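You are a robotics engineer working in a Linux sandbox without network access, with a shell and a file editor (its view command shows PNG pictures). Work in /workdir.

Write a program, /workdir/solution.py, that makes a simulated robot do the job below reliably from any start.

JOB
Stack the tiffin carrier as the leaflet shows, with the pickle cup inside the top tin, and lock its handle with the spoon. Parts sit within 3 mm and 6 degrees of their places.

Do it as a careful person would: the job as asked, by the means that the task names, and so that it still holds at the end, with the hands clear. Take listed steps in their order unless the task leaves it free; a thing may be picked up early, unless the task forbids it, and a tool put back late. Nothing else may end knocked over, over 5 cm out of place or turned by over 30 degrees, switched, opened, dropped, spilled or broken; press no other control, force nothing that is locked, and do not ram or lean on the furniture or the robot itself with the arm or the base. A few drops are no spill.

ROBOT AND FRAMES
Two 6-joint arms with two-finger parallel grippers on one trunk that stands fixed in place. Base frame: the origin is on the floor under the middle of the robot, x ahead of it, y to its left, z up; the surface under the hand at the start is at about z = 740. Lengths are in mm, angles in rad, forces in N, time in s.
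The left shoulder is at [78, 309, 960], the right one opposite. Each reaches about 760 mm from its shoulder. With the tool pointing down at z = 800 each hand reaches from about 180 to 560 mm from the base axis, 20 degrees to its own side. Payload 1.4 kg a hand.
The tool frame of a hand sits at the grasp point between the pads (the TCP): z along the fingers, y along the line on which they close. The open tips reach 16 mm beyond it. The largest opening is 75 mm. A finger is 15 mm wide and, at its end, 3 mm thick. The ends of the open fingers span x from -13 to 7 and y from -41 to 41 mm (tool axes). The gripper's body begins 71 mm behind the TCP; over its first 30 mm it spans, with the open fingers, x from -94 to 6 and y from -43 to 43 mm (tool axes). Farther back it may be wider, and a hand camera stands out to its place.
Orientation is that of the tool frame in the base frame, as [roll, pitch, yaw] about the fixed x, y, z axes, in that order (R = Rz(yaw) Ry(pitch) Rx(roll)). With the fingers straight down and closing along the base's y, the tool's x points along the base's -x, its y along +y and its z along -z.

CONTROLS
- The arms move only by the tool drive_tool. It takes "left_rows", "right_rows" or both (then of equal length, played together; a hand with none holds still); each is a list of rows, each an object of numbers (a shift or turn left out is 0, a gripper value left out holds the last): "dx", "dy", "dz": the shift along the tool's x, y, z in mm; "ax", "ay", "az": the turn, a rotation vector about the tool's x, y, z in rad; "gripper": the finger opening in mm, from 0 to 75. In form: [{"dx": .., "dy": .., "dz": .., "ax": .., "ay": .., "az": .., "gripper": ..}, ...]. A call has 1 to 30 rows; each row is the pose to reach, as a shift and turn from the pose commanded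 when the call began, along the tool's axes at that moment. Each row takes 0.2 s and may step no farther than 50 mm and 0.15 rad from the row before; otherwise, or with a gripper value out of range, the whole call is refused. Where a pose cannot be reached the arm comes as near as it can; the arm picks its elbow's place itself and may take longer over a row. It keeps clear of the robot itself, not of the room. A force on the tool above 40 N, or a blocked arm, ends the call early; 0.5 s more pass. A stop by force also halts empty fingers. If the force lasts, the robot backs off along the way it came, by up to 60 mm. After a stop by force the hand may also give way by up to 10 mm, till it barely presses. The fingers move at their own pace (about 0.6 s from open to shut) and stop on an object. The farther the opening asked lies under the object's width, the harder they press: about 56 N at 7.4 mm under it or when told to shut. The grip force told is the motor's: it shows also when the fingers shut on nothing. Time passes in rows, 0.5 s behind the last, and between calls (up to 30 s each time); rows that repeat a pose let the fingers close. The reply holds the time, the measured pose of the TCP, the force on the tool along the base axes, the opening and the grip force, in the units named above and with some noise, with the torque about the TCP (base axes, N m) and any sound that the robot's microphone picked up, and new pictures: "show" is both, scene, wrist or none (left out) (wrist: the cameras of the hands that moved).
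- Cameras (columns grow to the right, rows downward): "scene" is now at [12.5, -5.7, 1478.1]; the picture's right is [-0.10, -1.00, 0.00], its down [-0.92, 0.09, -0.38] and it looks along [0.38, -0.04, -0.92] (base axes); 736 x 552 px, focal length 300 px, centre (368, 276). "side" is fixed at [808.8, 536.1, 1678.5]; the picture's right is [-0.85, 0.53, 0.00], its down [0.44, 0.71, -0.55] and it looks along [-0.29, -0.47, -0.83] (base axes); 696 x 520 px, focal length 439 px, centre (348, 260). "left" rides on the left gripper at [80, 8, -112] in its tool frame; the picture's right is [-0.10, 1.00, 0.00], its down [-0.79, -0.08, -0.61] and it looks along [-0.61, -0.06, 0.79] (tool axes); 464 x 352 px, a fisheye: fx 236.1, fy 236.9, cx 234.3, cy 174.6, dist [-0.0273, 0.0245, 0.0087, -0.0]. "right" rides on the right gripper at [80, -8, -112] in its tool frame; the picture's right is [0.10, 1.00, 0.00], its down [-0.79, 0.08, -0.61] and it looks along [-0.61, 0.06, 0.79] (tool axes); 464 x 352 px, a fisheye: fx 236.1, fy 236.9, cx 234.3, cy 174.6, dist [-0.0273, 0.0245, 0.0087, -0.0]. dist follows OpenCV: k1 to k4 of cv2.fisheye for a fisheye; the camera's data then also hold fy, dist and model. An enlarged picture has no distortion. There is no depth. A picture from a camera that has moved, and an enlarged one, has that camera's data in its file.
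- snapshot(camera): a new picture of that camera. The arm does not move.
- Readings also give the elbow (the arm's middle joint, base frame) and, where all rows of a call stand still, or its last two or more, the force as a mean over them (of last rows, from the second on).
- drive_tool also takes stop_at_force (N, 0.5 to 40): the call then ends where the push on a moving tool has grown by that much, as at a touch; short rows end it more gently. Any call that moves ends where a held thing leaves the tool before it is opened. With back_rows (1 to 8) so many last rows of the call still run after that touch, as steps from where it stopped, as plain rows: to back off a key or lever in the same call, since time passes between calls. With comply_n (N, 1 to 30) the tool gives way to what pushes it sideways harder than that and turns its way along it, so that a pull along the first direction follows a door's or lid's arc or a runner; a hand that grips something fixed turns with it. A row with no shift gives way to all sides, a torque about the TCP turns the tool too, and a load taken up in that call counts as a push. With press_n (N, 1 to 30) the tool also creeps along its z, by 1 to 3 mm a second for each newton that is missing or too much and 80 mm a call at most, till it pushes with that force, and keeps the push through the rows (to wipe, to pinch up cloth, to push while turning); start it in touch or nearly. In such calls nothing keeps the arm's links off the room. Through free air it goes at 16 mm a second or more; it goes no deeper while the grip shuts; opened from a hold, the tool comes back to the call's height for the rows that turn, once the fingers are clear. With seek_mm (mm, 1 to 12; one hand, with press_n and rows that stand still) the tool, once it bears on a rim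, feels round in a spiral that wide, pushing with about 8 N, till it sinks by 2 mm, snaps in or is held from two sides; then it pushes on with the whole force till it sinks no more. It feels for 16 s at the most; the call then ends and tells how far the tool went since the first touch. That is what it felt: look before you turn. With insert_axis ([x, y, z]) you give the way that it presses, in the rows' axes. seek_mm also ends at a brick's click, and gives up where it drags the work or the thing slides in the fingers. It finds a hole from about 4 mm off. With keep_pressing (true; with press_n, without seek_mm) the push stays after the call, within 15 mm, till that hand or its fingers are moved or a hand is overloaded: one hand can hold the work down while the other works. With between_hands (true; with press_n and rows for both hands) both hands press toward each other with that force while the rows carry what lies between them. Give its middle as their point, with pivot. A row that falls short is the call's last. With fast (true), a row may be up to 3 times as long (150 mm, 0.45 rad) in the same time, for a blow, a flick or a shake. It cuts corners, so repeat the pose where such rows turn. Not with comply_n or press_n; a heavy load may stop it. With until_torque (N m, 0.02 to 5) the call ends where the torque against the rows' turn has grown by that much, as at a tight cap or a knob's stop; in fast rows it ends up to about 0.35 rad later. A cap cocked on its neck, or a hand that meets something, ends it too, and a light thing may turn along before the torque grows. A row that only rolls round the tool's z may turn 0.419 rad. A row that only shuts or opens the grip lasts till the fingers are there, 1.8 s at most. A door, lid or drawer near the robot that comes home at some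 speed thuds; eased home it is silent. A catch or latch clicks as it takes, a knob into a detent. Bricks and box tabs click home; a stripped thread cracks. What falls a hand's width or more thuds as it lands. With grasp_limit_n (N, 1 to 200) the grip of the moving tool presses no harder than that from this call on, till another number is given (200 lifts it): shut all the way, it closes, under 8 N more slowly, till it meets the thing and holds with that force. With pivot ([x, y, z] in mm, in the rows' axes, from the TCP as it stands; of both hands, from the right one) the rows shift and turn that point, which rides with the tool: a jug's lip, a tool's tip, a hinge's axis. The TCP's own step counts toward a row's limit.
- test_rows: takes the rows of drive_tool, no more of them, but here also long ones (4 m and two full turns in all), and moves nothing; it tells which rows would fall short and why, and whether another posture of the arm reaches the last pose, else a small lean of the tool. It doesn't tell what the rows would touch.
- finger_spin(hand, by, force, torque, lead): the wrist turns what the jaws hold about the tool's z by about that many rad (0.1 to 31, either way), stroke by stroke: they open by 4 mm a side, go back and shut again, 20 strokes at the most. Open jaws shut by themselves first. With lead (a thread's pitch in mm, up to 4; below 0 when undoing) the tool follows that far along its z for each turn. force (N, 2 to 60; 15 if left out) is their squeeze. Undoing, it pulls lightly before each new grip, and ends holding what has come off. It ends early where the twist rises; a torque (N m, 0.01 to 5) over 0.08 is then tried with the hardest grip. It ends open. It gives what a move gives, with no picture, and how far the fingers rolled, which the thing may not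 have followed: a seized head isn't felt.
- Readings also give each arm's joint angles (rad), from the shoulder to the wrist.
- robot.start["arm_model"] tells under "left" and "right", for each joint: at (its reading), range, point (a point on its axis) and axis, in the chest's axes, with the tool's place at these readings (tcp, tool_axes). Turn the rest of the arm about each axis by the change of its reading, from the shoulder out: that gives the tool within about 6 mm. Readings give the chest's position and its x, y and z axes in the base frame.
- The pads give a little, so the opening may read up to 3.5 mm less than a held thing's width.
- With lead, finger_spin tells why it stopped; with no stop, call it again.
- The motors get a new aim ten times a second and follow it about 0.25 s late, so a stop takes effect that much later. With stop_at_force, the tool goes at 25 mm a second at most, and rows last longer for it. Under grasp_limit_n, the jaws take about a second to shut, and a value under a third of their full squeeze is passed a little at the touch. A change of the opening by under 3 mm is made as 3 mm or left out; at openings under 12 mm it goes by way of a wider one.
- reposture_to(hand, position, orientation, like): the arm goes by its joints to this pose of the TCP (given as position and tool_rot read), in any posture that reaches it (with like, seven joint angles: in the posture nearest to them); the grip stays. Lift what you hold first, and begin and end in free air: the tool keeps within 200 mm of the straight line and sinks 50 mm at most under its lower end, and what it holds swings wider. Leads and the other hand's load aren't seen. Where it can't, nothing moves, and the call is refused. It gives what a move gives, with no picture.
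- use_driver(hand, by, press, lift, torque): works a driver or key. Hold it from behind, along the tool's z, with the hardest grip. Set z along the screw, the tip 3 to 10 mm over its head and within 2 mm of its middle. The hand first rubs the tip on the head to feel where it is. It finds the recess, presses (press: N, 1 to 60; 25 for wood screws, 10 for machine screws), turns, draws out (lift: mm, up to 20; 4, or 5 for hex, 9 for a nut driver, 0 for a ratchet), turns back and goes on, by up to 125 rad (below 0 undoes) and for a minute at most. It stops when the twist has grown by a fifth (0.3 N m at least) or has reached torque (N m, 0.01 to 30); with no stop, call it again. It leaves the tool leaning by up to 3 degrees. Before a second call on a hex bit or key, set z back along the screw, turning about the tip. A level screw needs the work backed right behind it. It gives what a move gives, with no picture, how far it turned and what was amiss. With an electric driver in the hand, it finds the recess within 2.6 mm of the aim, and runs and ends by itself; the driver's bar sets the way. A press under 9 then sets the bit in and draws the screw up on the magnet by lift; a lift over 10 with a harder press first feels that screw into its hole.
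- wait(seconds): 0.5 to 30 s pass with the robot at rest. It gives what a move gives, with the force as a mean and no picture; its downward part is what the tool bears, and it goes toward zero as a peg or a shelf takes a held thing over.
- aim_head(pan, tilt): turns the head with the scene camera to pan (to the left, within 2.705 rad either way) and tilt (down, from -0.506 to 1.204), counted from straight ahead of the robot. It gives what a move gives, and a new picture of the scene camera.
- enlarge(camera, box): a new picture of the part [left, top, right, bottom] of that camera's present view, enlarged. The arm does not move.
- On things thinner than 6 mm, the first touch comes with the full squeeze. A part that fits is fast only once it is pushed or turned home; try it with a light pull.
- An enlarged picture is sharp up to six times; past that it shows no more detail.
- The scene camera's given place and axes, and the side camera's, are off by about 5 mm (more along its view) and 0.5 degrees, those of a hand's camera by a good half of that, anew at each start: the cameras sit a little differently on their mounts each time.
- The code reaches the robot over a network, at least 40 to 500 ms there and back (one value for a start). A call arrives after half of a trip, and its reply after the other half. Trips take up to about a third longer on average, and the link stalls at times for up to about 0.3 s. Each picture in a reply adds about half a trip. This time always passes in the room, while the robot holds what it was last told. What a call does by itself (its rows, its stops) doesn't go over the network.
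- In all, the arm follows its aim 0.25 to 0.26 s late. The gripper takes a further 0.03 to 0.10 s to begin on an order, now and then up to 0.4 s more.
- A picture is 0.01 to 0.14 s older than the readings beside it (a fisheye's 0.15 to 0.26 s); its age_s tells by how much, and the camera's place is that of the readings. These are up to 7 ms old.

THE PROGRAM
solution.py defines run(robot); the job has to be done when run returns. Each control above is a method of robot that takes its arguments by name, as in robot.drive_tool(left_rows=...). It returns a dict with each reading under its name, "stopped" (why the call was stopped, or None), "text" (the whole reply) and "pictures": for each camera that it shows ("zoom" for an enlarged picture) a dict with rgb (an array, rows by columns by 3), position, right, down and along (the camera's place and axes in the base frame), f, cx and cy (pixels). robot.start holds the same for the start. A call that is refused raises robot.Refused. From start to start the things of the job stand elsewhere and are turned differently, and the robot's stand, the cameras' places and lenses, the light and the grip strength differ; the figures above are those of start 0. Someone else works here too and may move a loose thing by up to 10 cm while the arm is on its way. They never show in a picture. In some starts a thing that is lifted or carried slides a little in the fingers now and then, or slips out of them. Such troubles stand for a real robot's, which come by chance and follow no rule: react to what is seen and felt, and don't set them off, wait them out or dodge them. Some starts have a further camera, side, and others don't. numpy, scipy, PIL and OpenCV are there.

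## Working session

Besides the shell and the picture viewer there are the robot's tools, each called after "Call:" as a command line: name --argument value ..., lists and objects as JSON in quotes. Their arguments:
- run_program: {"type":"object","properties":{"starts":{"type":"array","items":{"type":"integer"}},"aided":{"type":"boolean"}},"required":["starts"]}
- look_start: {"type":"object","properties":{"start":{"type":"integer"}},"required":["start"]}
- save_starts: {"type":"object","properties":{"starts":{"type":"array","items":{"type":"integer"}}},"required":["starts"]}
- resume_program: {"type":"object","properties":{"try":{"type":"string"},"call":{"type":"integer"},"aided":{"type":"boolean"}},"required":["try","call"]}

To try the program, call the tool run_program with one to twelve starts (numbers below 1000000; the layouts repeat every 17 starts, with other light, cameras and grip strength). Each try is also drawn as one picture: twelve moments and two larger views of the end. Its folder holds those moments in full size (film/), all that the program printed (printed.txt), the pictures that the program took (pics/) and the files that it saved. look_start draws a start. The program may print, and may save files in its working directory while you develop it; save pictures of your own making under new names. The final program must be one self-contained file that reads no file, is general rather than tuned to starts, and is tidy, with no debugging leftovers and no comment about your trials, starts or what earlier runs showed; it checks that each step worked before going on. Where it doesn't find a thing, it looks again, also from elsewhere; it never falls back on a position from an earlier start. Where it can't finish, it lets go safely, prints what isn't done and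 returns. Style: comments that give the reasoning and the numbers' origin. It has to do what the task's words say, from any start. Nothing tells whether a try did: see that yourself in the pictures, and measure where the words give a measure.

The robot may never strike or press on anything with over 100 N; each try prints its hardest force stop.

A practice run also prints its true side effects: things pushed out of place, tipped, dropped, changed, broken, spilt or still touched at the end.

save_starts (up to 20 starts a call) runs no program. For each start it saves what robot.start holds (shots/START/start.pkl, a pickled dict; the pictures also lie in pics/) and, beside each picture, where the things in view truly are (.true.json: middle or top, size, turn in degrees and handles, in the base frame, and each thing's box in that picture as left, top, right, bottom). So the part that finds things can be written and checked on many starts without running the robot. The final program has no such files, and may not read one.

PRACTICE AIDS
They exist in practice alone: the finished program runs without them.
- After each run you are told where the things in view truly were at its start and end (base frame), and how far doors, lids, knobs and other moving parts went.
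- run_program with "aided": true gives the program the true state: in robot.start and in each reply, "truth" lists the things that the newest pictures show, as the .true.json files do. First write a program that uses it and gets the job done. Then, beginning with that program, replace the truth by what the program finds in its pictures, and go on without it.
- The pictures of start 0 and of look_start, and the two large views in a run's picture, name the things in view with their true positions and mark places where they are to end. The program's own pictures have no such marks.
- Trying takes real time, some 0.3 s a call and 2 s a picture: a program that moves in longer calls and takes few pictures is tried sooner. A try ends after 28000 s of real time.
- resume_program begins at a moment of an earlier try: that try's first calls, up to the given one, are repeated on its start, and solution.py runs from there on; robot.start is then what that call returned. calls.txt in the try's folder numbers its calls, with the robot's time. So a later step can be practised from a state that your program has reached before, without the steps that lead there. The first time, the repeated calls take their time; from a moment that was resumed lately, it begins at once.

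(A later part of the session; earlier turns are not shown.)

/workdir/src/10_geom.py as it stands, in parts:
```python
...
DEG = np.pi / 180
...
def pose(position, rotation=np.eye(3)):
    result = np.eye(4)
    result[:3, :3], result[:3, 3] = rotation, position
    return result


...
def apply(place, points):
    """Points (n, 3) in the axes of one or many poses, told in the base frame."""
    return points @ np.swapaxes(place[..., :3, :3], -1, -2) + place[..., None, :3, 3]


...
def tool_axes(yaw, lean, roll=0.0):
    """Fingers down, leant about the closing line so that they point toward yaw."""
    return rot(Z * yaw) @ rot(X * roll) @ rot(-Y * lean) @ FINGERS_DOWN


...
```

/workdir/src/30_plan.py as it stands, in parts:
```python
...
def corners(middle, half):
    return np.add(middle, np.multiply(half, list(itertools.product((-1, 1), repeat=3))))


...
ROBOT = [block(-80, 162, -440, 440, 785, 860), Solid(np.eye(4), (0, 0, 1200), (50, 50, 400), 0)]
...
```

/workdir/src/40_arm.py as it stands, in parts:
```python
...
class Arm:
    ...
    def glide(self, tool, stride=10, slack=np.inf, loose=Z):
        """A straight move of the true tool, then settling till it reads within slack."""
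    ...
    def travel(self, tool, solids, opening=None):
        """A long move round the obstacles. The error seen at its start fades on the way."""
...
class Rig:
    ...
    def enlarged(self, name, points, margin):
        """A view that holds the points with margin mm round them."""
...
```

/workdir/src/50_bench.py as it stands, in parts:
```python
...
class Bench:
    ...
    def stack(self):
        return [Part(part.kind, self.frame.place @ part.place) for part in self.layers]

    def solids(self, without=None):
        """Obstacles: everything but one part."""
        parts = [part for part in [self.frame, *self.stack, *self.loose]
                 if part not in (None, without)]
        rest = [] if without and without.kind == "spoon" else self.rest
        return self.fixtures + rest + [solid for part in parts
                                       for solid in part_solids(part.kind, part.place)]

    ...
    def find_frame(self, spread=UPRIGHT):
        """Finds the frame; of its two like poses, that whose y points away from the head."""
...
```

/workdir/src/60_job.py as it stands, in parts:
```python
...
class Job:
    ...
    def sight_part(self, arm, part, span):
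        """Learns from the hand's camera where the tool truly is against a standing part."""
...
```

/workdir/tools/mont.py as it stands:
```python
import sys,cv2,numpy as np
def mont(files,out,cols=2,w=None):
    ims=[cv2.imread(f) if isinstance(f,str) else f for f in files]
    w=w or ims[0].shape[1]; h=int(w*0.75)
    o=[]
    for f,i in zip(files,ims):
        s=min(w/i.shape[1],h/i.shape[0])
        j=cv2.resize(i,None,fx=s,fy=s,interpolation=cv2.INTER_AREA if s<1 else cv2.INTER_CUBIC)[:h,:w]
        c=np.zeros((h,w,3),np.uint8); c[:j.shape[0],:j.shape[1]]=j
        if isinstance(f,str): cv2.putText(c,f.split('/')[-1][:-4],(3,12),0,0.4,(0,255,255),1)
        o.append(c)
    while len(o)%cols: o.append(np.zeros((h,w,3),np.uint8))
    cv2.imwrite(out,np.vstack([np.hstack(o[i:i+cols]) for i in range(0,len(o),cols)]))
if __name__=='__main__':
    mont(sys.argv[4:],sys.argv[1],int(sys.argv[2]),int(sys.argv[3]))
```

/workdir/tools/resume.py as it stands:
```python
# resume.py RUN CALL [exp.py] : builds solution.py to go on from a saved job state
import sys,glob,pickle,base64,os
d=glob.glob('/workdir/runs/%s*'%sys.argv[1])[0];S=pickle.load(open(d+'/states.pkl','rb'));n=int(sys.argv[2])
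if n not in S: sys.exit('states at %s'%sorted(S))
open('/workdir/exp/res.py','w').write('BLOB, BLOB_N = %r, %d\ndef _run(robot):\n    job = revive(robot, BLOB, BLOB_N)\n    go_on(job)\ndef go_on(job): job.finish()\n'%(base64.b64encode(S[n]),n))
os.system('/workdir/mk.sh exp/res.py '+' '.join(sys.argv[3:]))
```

View /workdir/view/a.png

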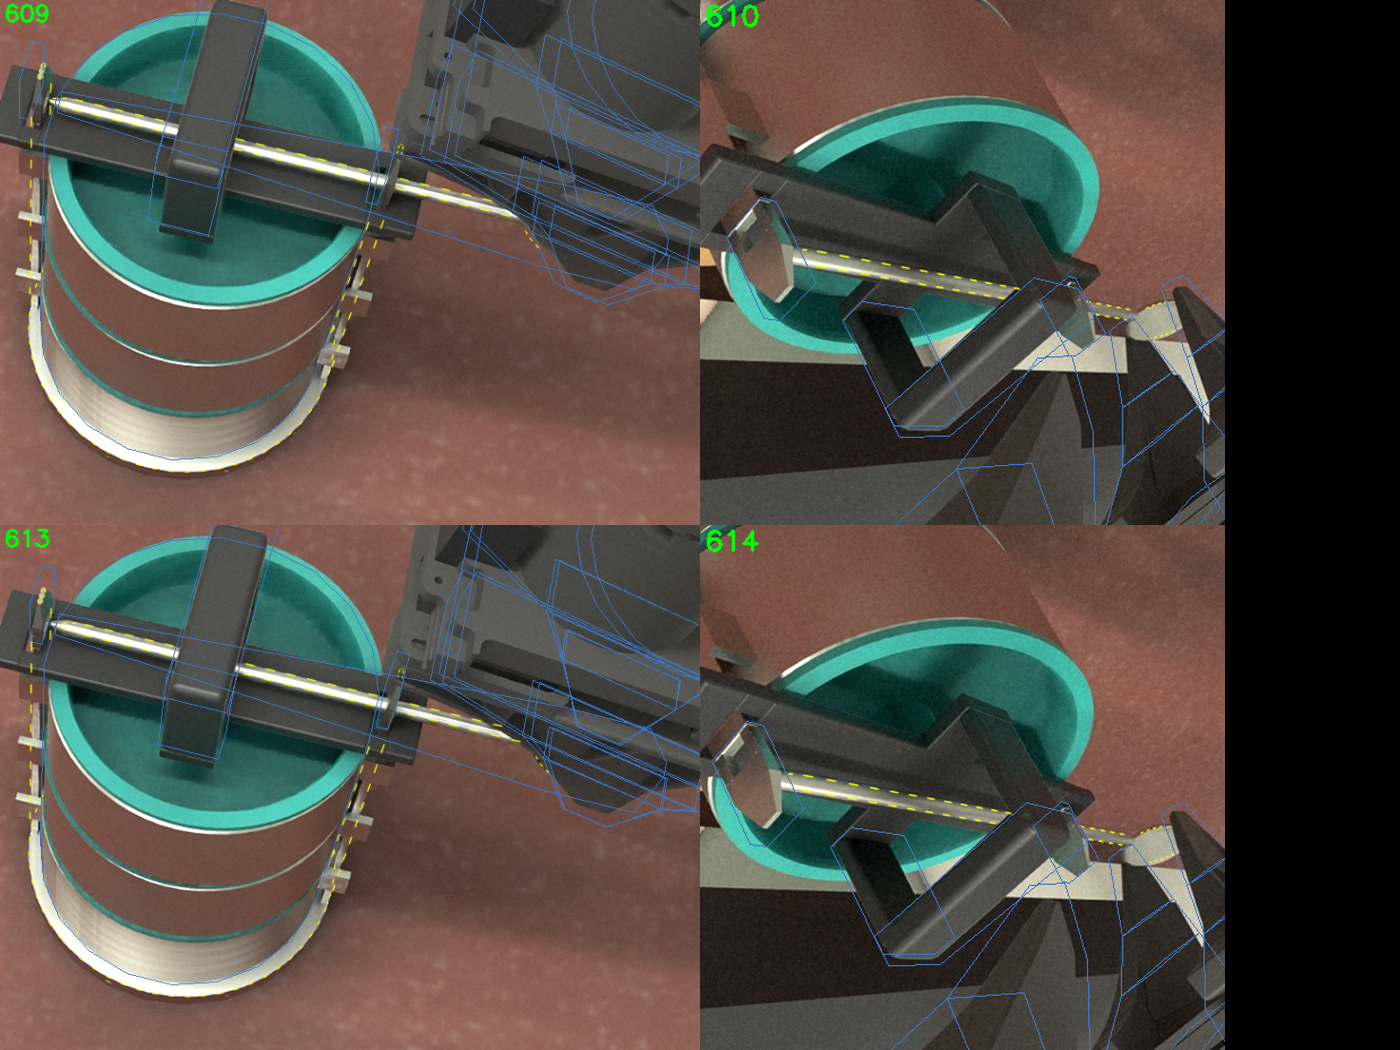

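```bash
cd /workdir && cat src/10_geom.py src/30_plan.py; cat dev/hooks.py
```

```text
import itertools

import cv2
import numpy as np
from scipy.ndimage import map_coordinates
from scipy.spatial.transform import Rotation

# ---------------------------------------------------------------- geometry
# Poses are 4 x 4 matrices in the base frame; lengths in mm, angles in rad.

DEG = np.pi / 180
X, Y, Z = np.eye(3)
FINGERS_DOWN = np.diag([-1.0, 1.0, -1.0])


def rot(vector):
    return Rotation.from_rotvec(vector).as_matrix()


def rotvec(matrix):
    return Rotation.from_matrix(matrix).as_rotvec()


def pose(position, rotation=np.eye(3)):
    result = np.eye(4)
    result[:3, :3], result[:3, 3] = rotation, position
    return result


def level(position, yaw=0.0):
    return pose(position, rot(Z * yaw))


def shifted(place, shift):
    result = place.copy()
    result[..., :3, 3] += shift
    return result


def apply(place, points):
    """Points (n, 3) in the axes of one or many poses, told in the base frame."""
    return points @ np.swapaxes(place[..., :3, :3], -1, -2) + place[..., None, :3, 3]


def yaw_of(place):
    return np.arctan2(place[1, 0], place[0, 0])


def tilt_of(place):
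    return np.arccos(np.clip(place[2, 2], -1, 1))


def wrap(angle, period=2 * np.pi):
    return (angle + period / 2) % period - period / 2


def norm(vectors):
    return np.linalg.norm(vectors, axis=-1)


def unit(vectors):
    return vectors / np.maximum(norm(vectors), 1e-9)[..., None]


def turn_onto(a, b):
    """The smallest rotation that takes the direction a to the direction b."""
    axis = np.cross(a, b)
    return rot(unit(axis) * np.arctan2(norm(axis), a @ b))


def tool_axes(yaw, lean, roll=0.0):
    """Fingers down, leant about the closing line so that they point toward yaw."""
    return rot(Z * yaw) @ rot(X * roll) @ rot(-Y * lean) @ FINGERS_DOWN


def offset(a, b):
    """The shift and the turn, along the base axes, that lead from the pose a to the pose b."""
    return b[:3, 3] - a[:3, 3], rotvec(b[:3, :3] @ a[:3, :3].T)


def apart(a, b, loose=np.zeros(3)):
    """How far two poses differ, in mm, counting only half along the loose direction.

    A degree counts as 1 mm, as it does at a tin's rim.
    """
    shift, turn = offset(a, b)
    return max(norm(shift - 0.5 * loose * (shift @ loose)), norm(turn) / DEG)


def between(a, b, share):
    shift, turn = offset(a, b)
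    return pose(a[:3, 3] + share * shift, rot(share * turn) @ a[:3, :3])


inv = np.linalg.inv

# -------------------------------------------------------------- kinematics
# Link lengths and ranges are those of robot.start["arm_model"]. The joints here are
# swing, shoulder, elbow bend, wrist pitch, wrist side and roll, alike for both arms.

ARM_FOOT = {"left": np.array([60.0, 300.0, 960.0]), "right": np.array([60.0, -300.0, 960.0])}
SHOULDER_OUT, UPPER_ARM, FOREARM, WRIST_DROP = 20.0, 264.0, 252.24, 74.0
WRIST_IN_TOOL = np.array([-44.0, 0.0, -166.3])
FOREARM_KINK = 0.2402
JOINT_LOW = np.array([-2.58, -1.536, 0.2, -1.536, -1.536, -2.059])  # bend 0 is singular
JOINT_HIGH = np.array([2.58, 2.059, 2.81, 1.536, 1.536, 2.059])


def joints_for(hand, tools):
    """Joint angles for one or many tool poses; too far away shows as bend 0."""
    axes = tools[..., :3, :3]
    wrist = tools[..., :3, 3] + axes @ WRIST_IN_TOOL - ARM_FOOT[hand]
    swing = np.arctan2(wrist[..., 1], wrist[..., 0])
    c, s = np.cos(swing)[..., None], np.sin(swing)[..., None]
    upright = axes @ FINGERS_DOWN
    outward = c * upright[..., 0, :] + s * upright[..., 1, :]
    sideways = c * upright[..., 1, :] - s * upright[..., 0, :]
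    pitch = np.arctan2(outward[..., 2], upright[..., 2, 2])
    side = -np.arcsin(np.clip(sideways[..., 2], -1, 1))
    roll = np.arctan2(sideways[..., 0], sideways[..., 1])
    out = norm(wrist[..., :2]) + WRIST_DROP * np.sin(pitch) - SHOULDER_OUT
    up = wrist[..., 2] + WRIST_DROP * np.cos(pitch)
    cosine = (out**2 + up**2 - UPPER_ARM**2 - FOREARM**2) / (2 * UPPER_ARM * FOREARM)
    bend = np.arccos(np.clip(cosine, -1, 1))
    shoulder = np.arctan2(out, up) - np.arctan2(
        FOREARM * np.sin(bend), UPPER_ARM + FOREARM * np.cos(bend))
    wrist_pitch = pitch - shoulder - bend - FOREARM_KINK + np.pi
    return np.stack([swing, shoulder, bend, wrist_pitch, side, roll], axis=-1)


def tools_at(hand, joints):
    """Tool poses for rows of joint angles."""
    swing, shoulder, bend, wrist_pitch, side, roll = np.atleast_2d(joints).T
    pitch = wrist_pitch + shoulder + bend + FOREARM_KINK - np.pi
    out = (SHOULDER_OUT + UPPER_ARM * np.sin(shoulder) + FOREARM * np.sin(shoulder + bend)
           - WRIST_DROP * np.sin(pitch))
    up = (UPPER_ARM * np.cos(shoulder) + FOREARM * np.cos(shoulder + bend)
          - WRIST_DROP * np.cos(pitch))
    wrist = ARM_FOOT[hand] + np.column_stack([out * np.cos(swing), out * np.sin(swing), up])
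    axes = (rot(np.outer(swing, Z)) @ rot(np.outer(pitch, Y)) @ rot(np.outer(side, X))
            @ rot(np.outer(roll, Z)) @ FINGERS_DOWN)
    tools = np.tile(np.eye(4), (len(swing), 1, 1))
    tools[:, :3, :3], tools[:, :3, 3] = axes, wrist - axes @ WRIST_IN_TOOL
    return tools


def joint_room(hand, tools):
    """How far (rad) the tightest joint is from its end at these poses."""
    joints = joints_for(hand, tools)
    return np.minimum(joints - JOINT_LOW, JOINT_HIGH - joints).min(axis=-1)


# ---------------------------------------------------------------- planning
# The gripper's shape, in tool axes, is from the task's figures and from side views: a
# finger is a triangle with a 12 mm tip at z = 16, upright on its +x side and slanting on
# the other, and it thickens from 3 mm at the tip to 26 mm at its root.


def finger_section(z):
    """A finger's least x and its thickness at this z."""
    return (np.interp(z, (-64, -50, -31, 16), (-94, -90, -50, -7)),
            np.interp(z, (-55, -12, 16), (26, 8, 3)))


def corners(middle, half):
    return np.add(middle, np.multiply(half, list(itertools.product((-1, 1), repeat=3))))


def drum(radius, low, high, middle=(0, 0, 0)):
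    return np.vstack([ring(radius, z, 0, count=20)[:, :3] for z in (low, high)]) + middle


def gripper_balls(opening):
    """Spheres (x, y, z, radius) that fill the gripper and its camera."""
    balls = []
    for z in (13, 6, -2, -11, -21, -32, -44, -56):
        back, thickness = finger_section(z)
        radius = max(thickness / 2, 3)
        for x in np.linspace(back + radius, 5 - radius, int((5 - back) / (1.2 * radius + 5)) + 1):
            balls += [(x, s * (opening + thickness) / 2, z, radius) for s in (-1, 1)]
    balls += [(x, y, -79, 14) for x in np.linspace(-83, -5, 6) for y in (-30, -10, 10, 30)]
    balls += [(-44, 0, z, 32) for z in (-110, -135, -166)]
    balls += [(x, 0, -124, 11) for x in range(-5, 75, 14)] + [(89, 0, -124, 25)]
    return np.array(balls, float)


def gripper_bodies(opening, fingers_only=False):
    """Convex bodies, 2 mm oversize, that cover the gripper in a picture."""
    bodies = []
    for s, levels in itertools.product((-1, 1), ((18, -12), (-12, -31), (-31, -50, -66))):
        bodies.append(np.array([(x, s * y, z) for z in levels
                                for x in (finger_section(z)[0] - 2, 7)
                                for y in (opening / 2 - 1, opening / 2 + 2 + finger_section(z)[1])]))
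    bodies.append(corners((-44, 0, -79), (52, 46, 15)))
    if not fingers_only:
        bodies += [drum(33, -200, -90, (-44, 0, 0)), corners((30, 0, -124), (50, 13, 8)),
                   corners((89, 0, -124), (20, 24, 20))]
    return bodies


def part_body(kind):
    """Points whose hull holds the part."""
    if kind == "handle":
        return np.vstack([corners((0, 0, 2.5), (71, 14, 2.5)), corners((0, 0, 23), (9, 32, 23))])
    if kind == "spoon":
        return np.vstack([corners((0, 0, 0), (100, 2.5, 2.5)), corners((BOWL, 0, -2), (15, 14, 3))])
    body = drum(RADIUS[kind], 0, HEIGHT[kind])
    if kind == "tin":
        return np.vstack([body, corners((0, 0, 36), (64, 11, 7))])
    if kind == "frame":
        return np.vstack([body, corners((0, 0, POST_TOP), (60, 7, 0))])
    return body


def part_balls(kind):
    if kind == "spoon":
        return np.array([(x, 0, 0, 12 if x > 60 else 4) for x in np.linspace(-96, 88, 12)])
    if kind == "handle":
        return np.array([(x, y, 5, 6) for x in np.linspace(-66, 66, 9) for y in (-9, 9)]
                        + [(0, y, z, 10) for y in (-24, 24) for z in (10, 36)])
    points = [drum(RADIUS[kind] - 6, 7, max(HEIGHT[kind] - 7, 7)), [(0, 0, 7)]]
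    if kind == "tin":
        points.append(corners((0, 0, 36), (58, 5, 0))[::2])
    if kind == "frame":
        points.append([(x, 0, z) for x in (-POST_X, POST_X) for z in range(30, 180, 20)])
    return np.pad(np.vstack(points), ((0, 0), (0, 1)), constant_values=7.0)


def moved_balls(place, balls):
    return np.column_stack([apply(place, balls[:, :3]), balls[:, 3]])


class Solid:
    """An obstacle: a box, or with a bore an upright tube (bore 0: a cylinder)."""

    def __init__(self, place, middle, half, bore=None):
        self.place, self.half, self.bore = place @ pose(middle), np.array(half, float), bore

    def distance(self, points):
        local = np.abs((points - self.place[:3, 3]) @ self.place[:3, :3])
        if self.bore is None:
            beyond = local - self.half
        else:
            radius = np.hypot(local[..., 0], local[..., 1])
            wall = np.maximum(radius - self.half[0], self.bore - radius)
            beyond = np.stack([wall, local[..., 2] - self.half[2]], axis=-1)
        return norm(np.maximum(beyond, 0)) + np.minimum(beyond.max(axis=-1), 0)


def block(x0, x1, y0, y1, z0, z1):
    low, high = np.array([x0, y0, z0]), np.array([x1, y1, z1])
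    return Solid(np.eye(4), (low + high) / 2, (high - low) / 2)


def part_solids(kind, place):
    if kind == "handle":
        return [Solid(place, (0, 0, 2.5), (71, 14, 2.5)), Solid(place, (0, 0, 23), (9, 32, 23))]
    if kind == "spoon":
        return [Solid(place, (0, 0, -8), (100, 20, 14))]  # with the rest under it
    radius, half = RADIUS[kind], HEIGHT[kind] / 2
    solids = [Solid(place, Z * half, (radius, radius, half), 53 if kind == "tin" else 0)]
    for s in (-1, 1):
        if kind == "tin":
            solids.append(Solid(place, (59 * s, 0, 36), (5, 11, 7)))
        if kind == "frame":
            solids.append(Solid(place, (POST_X * s, 0, POST_TOP / 2), (1.5, 7, POST_TOP / 2)))
    return solids


# The robot's mounting plate, head column and arm feet, from the head camera's pictures. The
# plate has 12 mm added, by which the robot itself keeps off it.
ROBOT = [block(-80, 162, -440, 440, 785, 860), Solid(np.eye(4), (0, 0, 1200), (50, 50, 400), 0)]
ROBOT += [Solid(np.eye(4), foot, (50, 50, 120), 0) for foot in ARM_FOOT.values()]


def clearance(tools, balls, solids):
    """Least gap, up to 60 mm, between the balls and the obstacles at each tool pose."""
    points, radii = apply(tools, balls[:, :3]), balls[:, 3]
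    # Fingertips and held parts may come right down to the table; larger balls may not.
    gaps = (points[..., 2] - radii - TABLE + np.where(radii < 13, 25, 0)).min(axis=1)
    middles = points.mean(axis=1)
    extent = (norm(balls[:, :3] - balls[:, :3].mean(axis=0)) + radii).max()
    for solid in solids:
        near = solid.distance(middles) < extent + 60
        if near.any():
            gaps[near] = np.minimum(gaps[near], (solid.distance(points[near]) - radii).min(axis=1))
    return np.minimum(gaps, 60)


class Grasp:
    """A way to hold a part. Grasps of one family differ only by the part's symmetry."""

    def __init__(self, kind, family, point, depth, yaw, lean, cost, roll=0.0, span=None):
        """The fingers' lowest corner lies depth under the point, their overlap centred on it."""
        self.family, self.cost = (family, lean), cost
        self.width, self.opening = span or SPANS[kind]
        axes = tool_axes(yaw, lean, roll)
        down, ahead = rot(Y * lean) @ Z, rot(Y * lean) @ X
        outline = np.array([(5, 0, -64), (5, 0, 16), (-7, 0, 16), (-50, 0, -31)], float)
        rise = (outline[1] - outline) @ down
        middle = (np.interp(depth, rise[1::-1], outline[1::-1] @ ahead)
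                  + np.interp(depth, rise[1:], outline[1:] @ ahead)) / 2
        self.pad = middle * ahead + (outline[1] @ down - depth) * down
        self.tool = pose(point - axes @ self.pad, axes)  # in the part's axes
        # The way in has two stops: just over the part, and before that one drawn back along
        # the fingers, from where the hand's camera sees the part beyond the fingertips.
        top = POST_TOP if kind == "frame" else HEIGHT[kind]
        back = -Z / np.cos(lean)
        over = (back if kind == "frame" else -down) * (top - point[2] + depth + 8)
        self.way_in = np.array([pose(over + 32 * back), pose(over), np.eye(4)])


# The opening that the fingers read on each part, and the opening with which they come to it.
SPANS = {"tin": (3.2, 22), "frame": (2.7, 24), "lid": (18.4, 36), "cup": (44.5, 58),
         "handle": (17.5, 38), "spoon": (4.5, 15)}


def grasps_of(kind):
    """Ways to hold a part, each with a cost; a strong lean is for reach only."""
    def leans(*degrees, best=15):
        return [(d * DEG, ((d - best) / 22) ** 2) for d in degrees]

    grasps, half_turns = [], (0, np.pi)
    if kind == "tin":  # by the wall, clear of the lugs
        for angle, flip, way, (lean, cost) in itertools.product(
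                np.arange(50, 131, 10) * DEG, half_turns, (-1, 1), leans(0, 10, 20, 30, 40, 50)):
            grasps.append(Grasp(kind, (angle, way), rot(Z * (angle + flip)) @ (54, 0, 41), 15,
                                angle + flip + way * np.pi / 2, lean, cost))
    elif kind == "frame":  # by a post's faces or its edges, under the window
        for flip, (lean, cost) in itertools.product(half_turns, leans(0, 10, 20, 30, 40, 50)):
            post = rot(Z * flip) @ (POST_X, 0, 150)
            for yaw in (-90, 90):
                grasps.append(Grasp(kind, yaw, post, 16, flip + yaw * DEG, lean, cost))
            for yaw in (0, 180):
                grasps.append(Grasp(kind, yaw, post, 16, flip + yaw * DEG, lean, cost + 2,
                                    span=(13.5, 36)))
    elif kind in ROUND:  # the lid by its knob, the cup across
        z, depth = (10.5, 5.5) if kind == "lid" else (19, 8)
        for yaw, (lean, cost) in itertools.product(
                np.arange(0, 360, 10) * DEG, leans(10, 20, 30, 38)):
            grasps.append(Grasp(kind, None, Z * z, depth, yaw, lean, cost))
    elif kind == "bowl":  # the spoon by its bowl's rim, where it can pivot up and down
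        for roll, (lean, cost) in itertools.product((-10, 0, 10), leans(0, 10, 20, 30)):
            grasps.append(Grasp("spoon", roll, X * BOWL, 7, np.pi, lean,
                                cost + (roll / 15) ** 2, roll * DEG, span=(26.5, 42)))
    elif kind == "handle":  # by the top of the arch, across it or from end to end
        for flip, (lean, cost) in itertools.product(half_turns, leans(0, 10, 20, 30, 40, best=5)):
            grasps += [Grasp(kind, "across", Z * 41, 9, flip + np.pi / 2, lean, cost),
                       Grasp(kind, "along", Z * 39, 8, flip, lean, cost + 3, span=(63, 75))]
    else:
        # The spoon by its shank, as near the bowl as the rest's block at x = 31 allows;
        # rolled where the robot's plate is in the way.
        for roll, (lean, cost) in itertools.product(
                np.arange(-52.5, 16, 7.5), leans(0, 10, 20, 30, best=22)):
            grasps.append(Grasp(kind, roll, X * 18, 4.5, np.pi, lean,
                                cost + ((roll + 15) / 30) ** 2, -roll * DEG))
    return grasps


GRASPS = {kind: grasps_of(kind) for kind in [*HEIGHT, "bowl"]}
LEAST_ROOM, LEAST_GAP = 0.14, 5.0  # rad to a joint's end, mm to an obstacle


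def strain(hand, sweeps, balls, solids):
    """Cost of each of many short moves (moves, poses, 4, 4); infinite where one can't be made.

    The tool is up to 6 degrees from where it reads, so joints need room left to correct that.
    """
    room = joint_room(hand, sweeps).min(axis=1)
    cost = np.full(len(sweeps), np.inf)
    able = room > LEAST_ROOM
    if able.any():
        gap = clearance(sweeps[able].reshape(-1, 4, 4), balls, solids)
        gap = gap.reshape(able.sum(), -1).min(axis=1)
        bend = joints_for(hand, sweeps[able])[..., 2].min(axis=1)
        spare = (UPPER_ARM + FOREARM) * (1 - np.cos(bend / 2))  # reach left, in mm
        cost[able] = np.where((gap > LEAST_GAP) & (spare > 18),
                              3 * np.exp((LEAST_ROOM - room[able]) / 0.09)
                              + 4 * np.exp((LEAST_GAP - np.maximum(gap, 0)) / 6)
                              + 4 * np.exp((18 - spare) / 12), np.inf)
    return cost


def best_by_family(hand, kind, place, solids, entry=None, further_cost=lambda grasp: 0):
    """For each family, (cost, grasp) of its best grasp on a part at this place.

    entry lists the shifts from the place through which the held part has to come to it.
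    """
    best = {}
    for opening in {grasp.opening for grasp in GRASPS[kind]}:
        grasps = [grasp for grasp in GRASPS[kind] if grasp.opening == opening]
        sweeps = place @ np.array([grasp.tool @ grasp.way_in for grasp in grasps])
        if entry is not None:
            ends = np.vstack([entry, 0 * Z])
            sweeps = np.stack([shifted(sweeps[:, -1], shift)
                               for shift in [*ends, *(ends[1:] + ends[:-1]) / 2]], axis=1)
        for grasp, cost in zip(grasps, strain(hand, sweeps, gripper_balls(opening), solids)):
            lowest = best.get(grasp.family, (np.inf,))[0]
            if cost < lowest and (cost := cost + further_cost(grasp)) < lowest:
                best[grasp.family] = cost, grasp
    return best


def swung(hand, a, b, count):
    """Poses from a to b that swing round the arm's foot, which keeps them in its reach."""
    ends = []
    for tool in (a, b):
        wrist = apply(tool, WRIST_IN_TOOL[None])[0] - ARM_FOOT[hand]
        swing = np.arctan2(wrist[1], wrist[0])
        angles = Rotation.from_matrix(rot(-Z * swing) @ tool[:3, :3] @ FINGERS_DOWN).as_euler("ZXY")
        ends.append([swing, norm(wrist[:2]), wrist[2], *angles])
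    swing, out, up, yaw, roll, pitch = np.linspace(*ends, count).T
    axes = Rotation.from_euler("ZXY", np.c_[yaw + swing, roll, pitch]).as_matrix() @ FINGERS_DOWN
    tools = np.tile(np.eye(4), (count, 1, 1))
    tools[:, :3, :3] = axes
    tools[:, :3, 3] = (ARM_FOOT[hand] + np.c_[out * np.cos(swing), out * np.sin(swing), up]
                       - axes @ WRIST_IN_TOOL)
    return tools


def effort(tools):
    """Running length of a chain of poses, a radian counting as 300 mm."""
    turns = rotvec(tools[1:, :3, :3] @ np.swapaxes(tools[:-1, :3, :3], 1, 2))
    steps = np.maximum(norm(np.diff(tools[:, :3, 3], axis=0)), 300 * norm(turns))
    return np.r_[0, np.cumsum(steps)]


def paced(chain, stride):
    """Poses along a chain, stride mm apart at most, starting and ending gently."""
    along = effort(chain)
    count = int(np.ceil(along[-1] / stride))
    steps = np.ones(1) if count < 2 else np.r_[0.4, np.ones(count - 1), 0.55, 0.25]
    rows = []
    for length in np.cumsum(steps) / steps.sum() * along[-1]:
        index = np.interp(length, along, np.arange(len(chain)))
        low = min(int(index), len(chain) - 2)
        rows.append(between(chain[low], chain[low + 1], index - low))
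    return rows


def route(hand, start, goal, balls, solids):
    """A chain of poses from start to goal, raised and drawn in where it must be, or None."""
    def leg(a, b):
        return swung(hand, a, b, int(effort(swung(hand, a, b, 5))[-1] / 12) + 2)

    def detours(end):
        inward = unit((ARM_FOOT[hand] - end[:3, 3]) * [1, 1, 0])
        rises = {0} | {z - end[2, 3] for z in (860, 920, 975, 1010) if z > end[2, 3]}
        sidesteps = [inward * back for back in (0, 60, 130, 220, -60)]
        sidesteps += [X * 80 + Y * 140 * np.sign(ARM_FOOT[hand][1])]  # round the back of a post
        ways = [leg(end, shifted(end, Z * up + step)) for up in sorted(rises) for step in sidesteps]
        gap = min(clearance(end[None], balls, solids)[0], 20) - 4
        return [way for way in ways if joint_room(hand, way).min() > room
                and clearance(way, balls, solids).min() > gap]

    room = min(joint_room(hand, np.array([start, goal])).min() - 0.02, 0.05)
    pairs = sorted(itertools.product(detours(start), detours(goal)),
                   key=lambda p: sum(norm(a[:3, 3] - b[:3, 3]) for a, b in (
                       (start, p[0][-1]), (p[0][-1], p[1][-1]), (p[1][-1], goal))))
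    best, best_gap = None, 8.0
    for leaving, arriving in pairs:
        middle = leg(leaving[-1], arriving[-1])
        if joint_room(hand, middle).min() > room:
            gap = clearance(middle, balls, solids).min()
            if gap > best_gap:
                best, best_gap = np.concatenate([leaving, middle, arriving[::-1]]), gap + 1
            if gap > 26:  # covers the arm's sag and the cameras' error together
                break
    return best



# DEV HOOKS
import pickle, time, traceback, sys, builtins, base64
np.set_printoptions(precision=1, suppress=True, linewidth=200)
LOG = []; STATES = {}; _logf = []
def log(*a):
    if not _logf: _logf.append(open('log.txt', 'w'))
    builtins.print(*a, file=_logf[0], flush=True)
def print(*a, **k):
    log(Proxy.n, *a); builtins.print(Proxy.n, *[str(x)[:110] for x in a])
class Proxy:
    n = 0; t = 0.0; last = None; F = np.zeros(3); truth = {}
    def __init__(s, r): s.r = r; s.start = r.start; s.Refused = r.Refused
    def __getattr__(s, k):
        f = getattr(s.r, k)
        def g(**a):
            out = f(**a); Proxy.n += 1; Proxy.last = out
            if out.get('time'): Proxy.t = out['time']
            if k == 'drive_tool':
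                h = 'left' if 'left_rows' in a else 'right'
                Proxy.F = np.array(out[h + '_wrist_force'])
                odd = [l for l in out['text'].split('\n') if 'out of reach' in l or not l.startswith(('left', 'right', 'chest', 'head', 'time', 'stops so far'))]
                if out['stopped'] or odd: log('   !!', Proxy.n, out['stopped'], odd)
                if norm(Proxy.F) > 12: log('   force', Proxy.n, Proxy.F, out[h + '_position'])
            return out
        return g
NAMES = {'tiffin frame': 'frame', 'tiffin tin': 'tin', 'tin lid': 'lid', 'pickle cup': 'cup', 'carrying handle': 'handle', 'locking spoon': 'spoon'}
def true_of(kind, place):
    T = [t for t in (Proxy.last or {}).get('truth') or [] if NAMES.get(t['name']) == kind]
    if not T: return ''
    t = min(T, key=lambda t: norm(np.array(t['centre']) - place[:3, 3] - Z * HEIGHT[kind] / 2))
    return 'T %d %d %.0f y%d t%d' % (*t['centre'][:2], t['centre'][2] - t['size'][2] / 2 * (kind != 'spoon'), t['yaw'], t['tilt'])
def note(who, kind, guess, view, fit, a=(), k={}):
    LOG.append(dict(n=getattr(view, 'n', Proxy.n), who=who, kind=kind, guess=guess, cam=view.place, a=a, k=k, fit=fit.place, share=fit.share, truth=(Proxy.last or {}).get('truth')))
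    d, r = offset(guess, fit.place)
    log(' %3d %-10s %-6s %.2f/%.2f %s t%.1f y%.0f d%s r%s F%s %s' % (Proxy.n, who, kind, fit.share, fit.seen, fit.place[:3, 3], tilt_of(fit.place) / DEG, yaw_of(fit.place) / DEG, d, r / DEG, np.rint(Proxy.F).astype(int), true_of(kind, fit.place)))
_locate = locate
def locate(kind, guess, view, span, spread=FREE, turn=8 * DEG, riders=(), bodies=()):
    fit = _locate(kind, guess, view, span, spread, turn, riders, bodies)
    note(sys._getframe(1).f_code.co_name, kind, guess, view, fit, (span, spread, turn), dict(riders=riders, bodies=bodies))
    return fit
_triangulate = triangulate
def triangulate(kind, place, sights, span, spread):
    fit = _triangulate(kind, place, sights, span, spread)
    note('stereo', kind, place, sights[1][0], fit, (span, spread), dict(bodies=sights[1][1]))
    if JOB:
        P = inv(JOB[0].bench.spoon_seat()) @ fit.place
        log('       tip', apply(P, -100 * X[None])[0], 'bowl', apply(P, BOWL * X[None])[0], 'rot', rotvec(P[:3, :3]) / DEG, 'agree %.2f' % refine(kind, fit.place, sights[1:], spread / 1000, (0.8,)).share)
    return fit
JOB = []
def after(cls, name, f):
    o = getattr(cls, name)
    def g(*a, **k):
        r = o(*a, **k); f(r, *a, **k); return r
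    setattr(cls, name, g)
def before(cls, name, f):
    o = getattr(cls, name)
    def g(*a, **k):
        f(*a, **k); return o(*a, **k)
    setattr(cls, name, g)
SUMMARY = []
before(Job, "achieve", lambda s, *a: JOB.insert(0, s))
def _take(s, m, *a, **k):
    SUMMARY.append('%s@%d' % (m.part.kind[:3], Proxy.n))
    log('TAKE', Proxy.n, 't=%.0f' % Proxy.t, m.part.kind, m.hand, m.part.place[:3, 3], '->', m.goal[:3, 3], 'lean %.0f cost %.1f' % (m.grasp.family[1] / DEG, m.cost), np.array(m.grasp.family[0]))
before(Job, 'close_on', _take)
after(Rig, 'enlarged', lambda r, *a, **k: setattr(r, 'n', Proxy.n))
after(Arm, 'grip', lambda r, s, o, **k: log('   grip', Proxy.n, o, '->', s.opening, 'shift', s.shift, 'skew', s.skew / DEG, 'sag', s.sag * 1000, 'F', Proxy.F))
after(Arm, 'seen_at', lambda r, s, t: LOG.append(dict(n=Proxy.n, who='seen', hand=s.hand, reading=s.reading, tool=t, load=s.load and s.load.kind)))
after(Job, 'sight_load', lambda r, s, arm: log('     in hand off', *[v * k for v, k in zip(offset(inv(arm.load.grasp.tool), arm.load.in_hand), (1, 1 / DEG))]))
before(Bench, 'accept', lambda s, p: log('SEATED?', Proxy.n, len(s.layers), p.kind, *[v * k for v, k in zip(offset(s.seat(), p.place), (1, 1 / DEG))]))
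after(Bench, 'accept', lambda r, s, p: (SUMMARY.append('ok' if r else 'NO'), log('   ->', r)))
def freeze(o, memo):
    if isinstance(o, (Plan, Proxy)): return None
    if isinstance(o, dict): return {k: (('shape', v.shape) if k == 'rgb' else freeze(v, memo)) for k, v in o.items() if k not in ('pictures', 'truth')}
    if isinstance(o, list): return [freeze(v, memo) for v in o]
    if type(o).__name__ in globals() and hasattr(o, '__dict__'):
        if id(o) not in memo:
            memo[id(o)] = d = {'__c': type(o).__name__}; d.update(freeze(o.__dict__, memo))
        return memo[id(o)]
    return o
def thaw(o, memo):
    if isinstance(o, list): return [thaw(v, memo) for v in o]
    if not isinstance(o, dict): return o
    if '__c' not in o: return {k: (np.zeros(v[1], np.uint8) if k == 'rgb' else thaw(v, memo)) for k, v in o.items()}
    if id(o) not in memo:
        c = globals()[o['__c']]; memo[id(o)] = x = c.__new__(c); x.__dict__.update({k: thaw(v, memo) for k, v in o.items() if k != '__c'})
    return memo[id(o)]
for _n in ('add_layer', 'lock'):
    if hasattr(Job, _n): before(Job, _n, lambda s, *a: STATES.__setitem__(Proxy.n, pickle.dumps(freeze(s, {}))))
def revive(robot, blob, n):
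    job = thaw(pickle.loads(base64.b64decode(blob)), {}); job.rig.robot = robot; Proxy.n = n
    job.bench.plan = Plan(job.rig.overview()); return job
_run = run
def run(robot):
    try: _run(Proxy(robot))
    except Exception: builtins.print(traceback.format_exc()[-700:]); log(traceback.format_exc())
    pickle.dump(LOG, open('log.pkl', 'wb')); pickle.dump(STATES, open('states.pkl', 'wb'))
    builtins.print(' '.join(SUMMARY), 'cpu %.0f' % time.process_time())
```

```bash
cd /workdir && cat > exp/e26.py <<'E'

def go_on(job):
    b=job.bench;b.loose=[];b.fixtures[0]=ROBOT[0]
    arm=job.arms['left']
    b.find_frame()
    arm.travel(b.frame.place@pose((-115,0,165),tool_axes(0,48*DEG)),b.solids(),75)
    job.rig.enlarged('left',b.frame.body,20)
    job.sight_part(arm,b.stack[-1],36)
    arm.glide(b.frame.place@pose((-95,0,150),tool_axes(0,50*DEG)))
    job.rig.enlarged('left',apply(b.frame.place,corners((-58,0,160),(5,20,25))),5)
    job.rig.enlarged('left',b.frame.body,20)
E
python3 tools/resume.py 024_start10 508 exp/e26.py; cat tools/lib.py | head -80; cat tools/show.py
```

```text
import pickle,json,time,glob,sys,os
os.chdir('/workdir')
for f in sorted(glob.glob('src/[1-3]*.py')): exec(compile(open(f).read(),f,'exec'))
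np.set_printoptions(precision=1,suppress=True,linewidth=190)
sys.path.insert(0,'tools')
from mont import mont
def load(f):
    j=json.load(open(f[:-4]+'.json'));j['rgb']=cv2.imread(f)[...,::-1].copy();return j
def view_of(f):
    p=load(f);return View(p,camera_place(p))
def overlay(view,kind,place,bodies=(),im=None,k=1,col=(0,255,0)):
    if im is None:
        im=np.clip(view.rgb[...,::-1]*1.2,0,255).astype(np.uint8).copy()
        if k!=1: im=cv2.resize(im,None,fx=k,fy=k,interpolation=cv2.INTER_CUBIC)
    d=Drawn(kind,place,view,bodies)
    for p,a in zip(d.pixels,d.along):
        q=lambda x:tuple(np.rint(((x+.5)*k-.5)*16).astype(int).tolist())
        cv2.line(im,q(p-a*.6),q(p+a*.6),col,1,cv2.LINE_AA,4)
    return im
def cal(kind):
    return [(P,View(load(f),C),f) for k,P,f,C in pickle.load(open('tools/cal.pkl','rb')) if k==kind]
FLAT=(50,50,.01,1e-4,1e-4,.3)
def crop(im,view,pts,k=1,m=10):
    p=view.project(pts)*k;a=np.maximum(p.min(0)-m,0).astype(int);b=(p.max(0)+m).astype(int);return im[a[1]:b[1],a[0]:b[0]]
def sharp_score(kind,C,spread=FLAT):
    s=0
    for P,v,*b in C:
        b=b[0] if b and not isinstance(b[0],str) else []
        fit=refine(kind,P,[(v,b)],spread,(1.6,1.0,.8));d=Drawn(kind,fit.place,v,b);sc=v.scale_at(d.points.mean(0))
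        o,h=find_steps(v,d,1.2*sc);s+=np.mean((h>0)/(1+(o/sc/.3)**2))
    return s/len(C)
def tune(kind,make,p,C,spread=FLAT,steps=(.6,.3,.15)):
    def ev(p):
        EDGES[kind]=lambda eye:make(eye,**p);return sharp_score(kind,C,spread)
    best=ev(p);print(round(best,3))
    for st in steps:
        for rep in range(3):
            ch=False
            for k in p:
                for sg in(1,-1):
                    moved=False
                    while True:
                        q={**p,k:round(p[k]+sg*st,2)};e=ev(q)
                        if e>best+1e-4: best,p,ch,moved=e,q,True,True
                        else: break
                    if moved: break
            if not ch: break
    print(round(best,3),p);ev(p);return p
def logs(run):
    d=glob.glob('runs/%s*'%run)[0];return d,pickle.load(open(d+'/log.pkl','rb'))
def logview(d,e): return View(load('%s/pics/%03d_zoom.png'%(d,e['n'])),e['cam'])
def hid(e,P): return [apply(P,b) for b in e['k'].get('riders',())]+list(e['k'].get('bodies',()))
def plot(series,w=600,h=450,title=''):
    im=np.full((h,w,3),255,np.uint8);A=np.vstack([np.c_[x,y] for x,y in series]);lo,hi=A.min(0),A.max(0);hi=hi+1e-9
    f=lambda p:(((p-lo)/(hi-lo)*[w-60,50-h])+[45,h-25]).astype(np.int32)
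    for ax in(0,1):
        st=10**np.floor(np.log10((hi-lo)[ax]/2));st*=1 if (hi-lo)[ax]/st<10 else 2
        for g in np.arange(np.ceil(lo[ax]/st)*st,hi[ax],st):
            a,b=lo.copy(),hi.copy();a[ax]=b[ax]=g;cv2.line(im,f(a),f(b),(220,220,220));cv2.putText(im,'%g'%round(g,4),f(a)+([-8,15] if ax==0 else [-40,4]),0,.4,(0,0,0))
    for (x,y),c in zip(series,itertools.cycle([(200,0,0),(0,150,0),(0,0,220),(0,150,200),(150,0,150)])):
        P=f(np.c_[x,y]);cv2.polylines(im,[P],False,c,1,cv2.LINE_AA)
        for p in P: cv2.circle(im,p,2,c,-1)
    cv2.putText(im,title,(60,16),0,.5,(0,0,0));return im
def picfile(d,n):
    C=[l.split() for l in open(d+'/calls.txt')];C=[int(c[0]) for c in C if c[3] in('enlarge','snapshot','aim_head')]
    F=sorted((f for f in glob.glob(d+'/pics/*.png') if '/000_' not in f),key=lambda f:int(f.split('/')[-1].split('_')[0]));return F[C.index(n)-len(C)]
def logview(d,e): return View(load(picfile(d,e['n'])),e['cam'])
# show.py RUN cols width n n n ... : overlays of logged fits -> view/a.png
exec(open('/workdir/tools/lib.py').read())
d,L=logs(sys.argv[1]);ims=[]
for n in map(int,sys.argv[4:]):
    im=None
    for e in L:
        if e['n']==n and 'fit' in e:
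            v=logview(d,e);B=hid(e,e['fit']);im=overlay(v,e['kind'],e['fit'],B,im=im,col=(0,255,255))
            for b in B: cv2.polylines(im,[cv2.convexHull(np.clip(v.project(b),-9999,9999).astype(np.int32))],True,(200,120,60),1)
    if im is None: im=cv2.imread(picfile(d,n))
    cv2.putText(im,str(n),(4,22),0,.8,(0,255,0),2);ims.append(im)
mont(ims,'view/a.png',int(sys.argv[2]),int(sys.argv[3]))
```

Call:
resume_program --try "024_start10" --call 508 --aided true

```text
start 10: the program ran to its end; ended at 844 s after 8 calls; force stops 0; side effects: none; picture: runs/032_start10/film.png
truly, at the start (base frame, mm): tiffin frame middle [404.0, 7.0, 829.0], turned -95.0 degrees; tiffin tin middle [520.0, 186.0, 764.0], turned -118.0 degrees; tin lid middle [312.0, 173.0, 750.0], turned -92.0 degrees; tiffin tin middle [586.0, -75.0, 764.0], turned 104.0 degrees; tin lid middle [340.0, -147.0, 750.0], turned -79.0 degrees; tiffin tin middle [366.0, 466.0, 764.0], turned -42.0 degrees; tin lid middle [364.0, -316.0, 750.0], turned 48.0 degrees; pickle cup middle [316.0, 278.0, 752.0], turned -176.0 degrees; carrying handle middle [285.0, 20.0, 763.0], turned -90.0 degrees; locking spoon middle [194.0, -52.0, 761.0], turned -75.0 degrees; spoon rest middle [193.0, -47.0, 752.0], turned -75.0 degrees
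truly, at the end (base frame, mm): tiffin frame middle [348.0, -4.0, 829.0], turned -95.0 degrees; tiffin tin middle [349.0, -5.0, 815.0], turned 85.0 degrees; tin lid middle [349.0, -6.0, 878.0], turned -69.0 degrees; tiffin tin middle [349.0, -5.0, 862.0], turned -95.0 degrees; tin lid middle [348.0, -5.0, 785.0], turned -64.0 degrees; tiffin tin middle [348.0, -4.0, 769.0], turned -95.0 degrees; tin lid middle [349.0, -4.0, 832.0], turned -158.0 degrees; carrying handle middle [348.0, -3.0, 912.0], turned -96.0 degrees; locking spoon middle [194.0, -52.0, 761.0], turned -75.0 degrees; spoon rest middle [193.0, -47.0, 752.0], turned -75.0 degrees; leaflet middle [746.0, 291.0, 873.0], turned -90.0 degrees
 cpu 2
```

```bash
cd /workdir && ls runs/032_start10/pics; cat runs/032_start10/log.txt | cut -c1-200; python3 tools/show.py 032_start10 2 700 512 513 515 516
```

```text
562_zoom.json
562_zoom.png
563_scene.json
563_scene.png
564_zoom.json
564_zoom.png
566_zoom.json
566_zoom.png
567_zoom.json
567_zoom.png
569_zoom.json
569_zoom.png
570_zoom.json
570_zoom.png
 510 examine    frame  0.81/0.59 [355.2   2.  739.9] t0.5 y-95 d[0.1 0.2 0.1] r[ 0. -0.  0.] F[0 0 0] T 348 -4 740 y-95 t0
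 513 sight_part handle 0.60/0.60 [350.5  -4.6 894.1] t2.0 y-93 d[-3.1 -7.7  6.1] r[-0.8  1.8  2.8] F[-1  1  0] T 348 -3 889 y-96 t0
```

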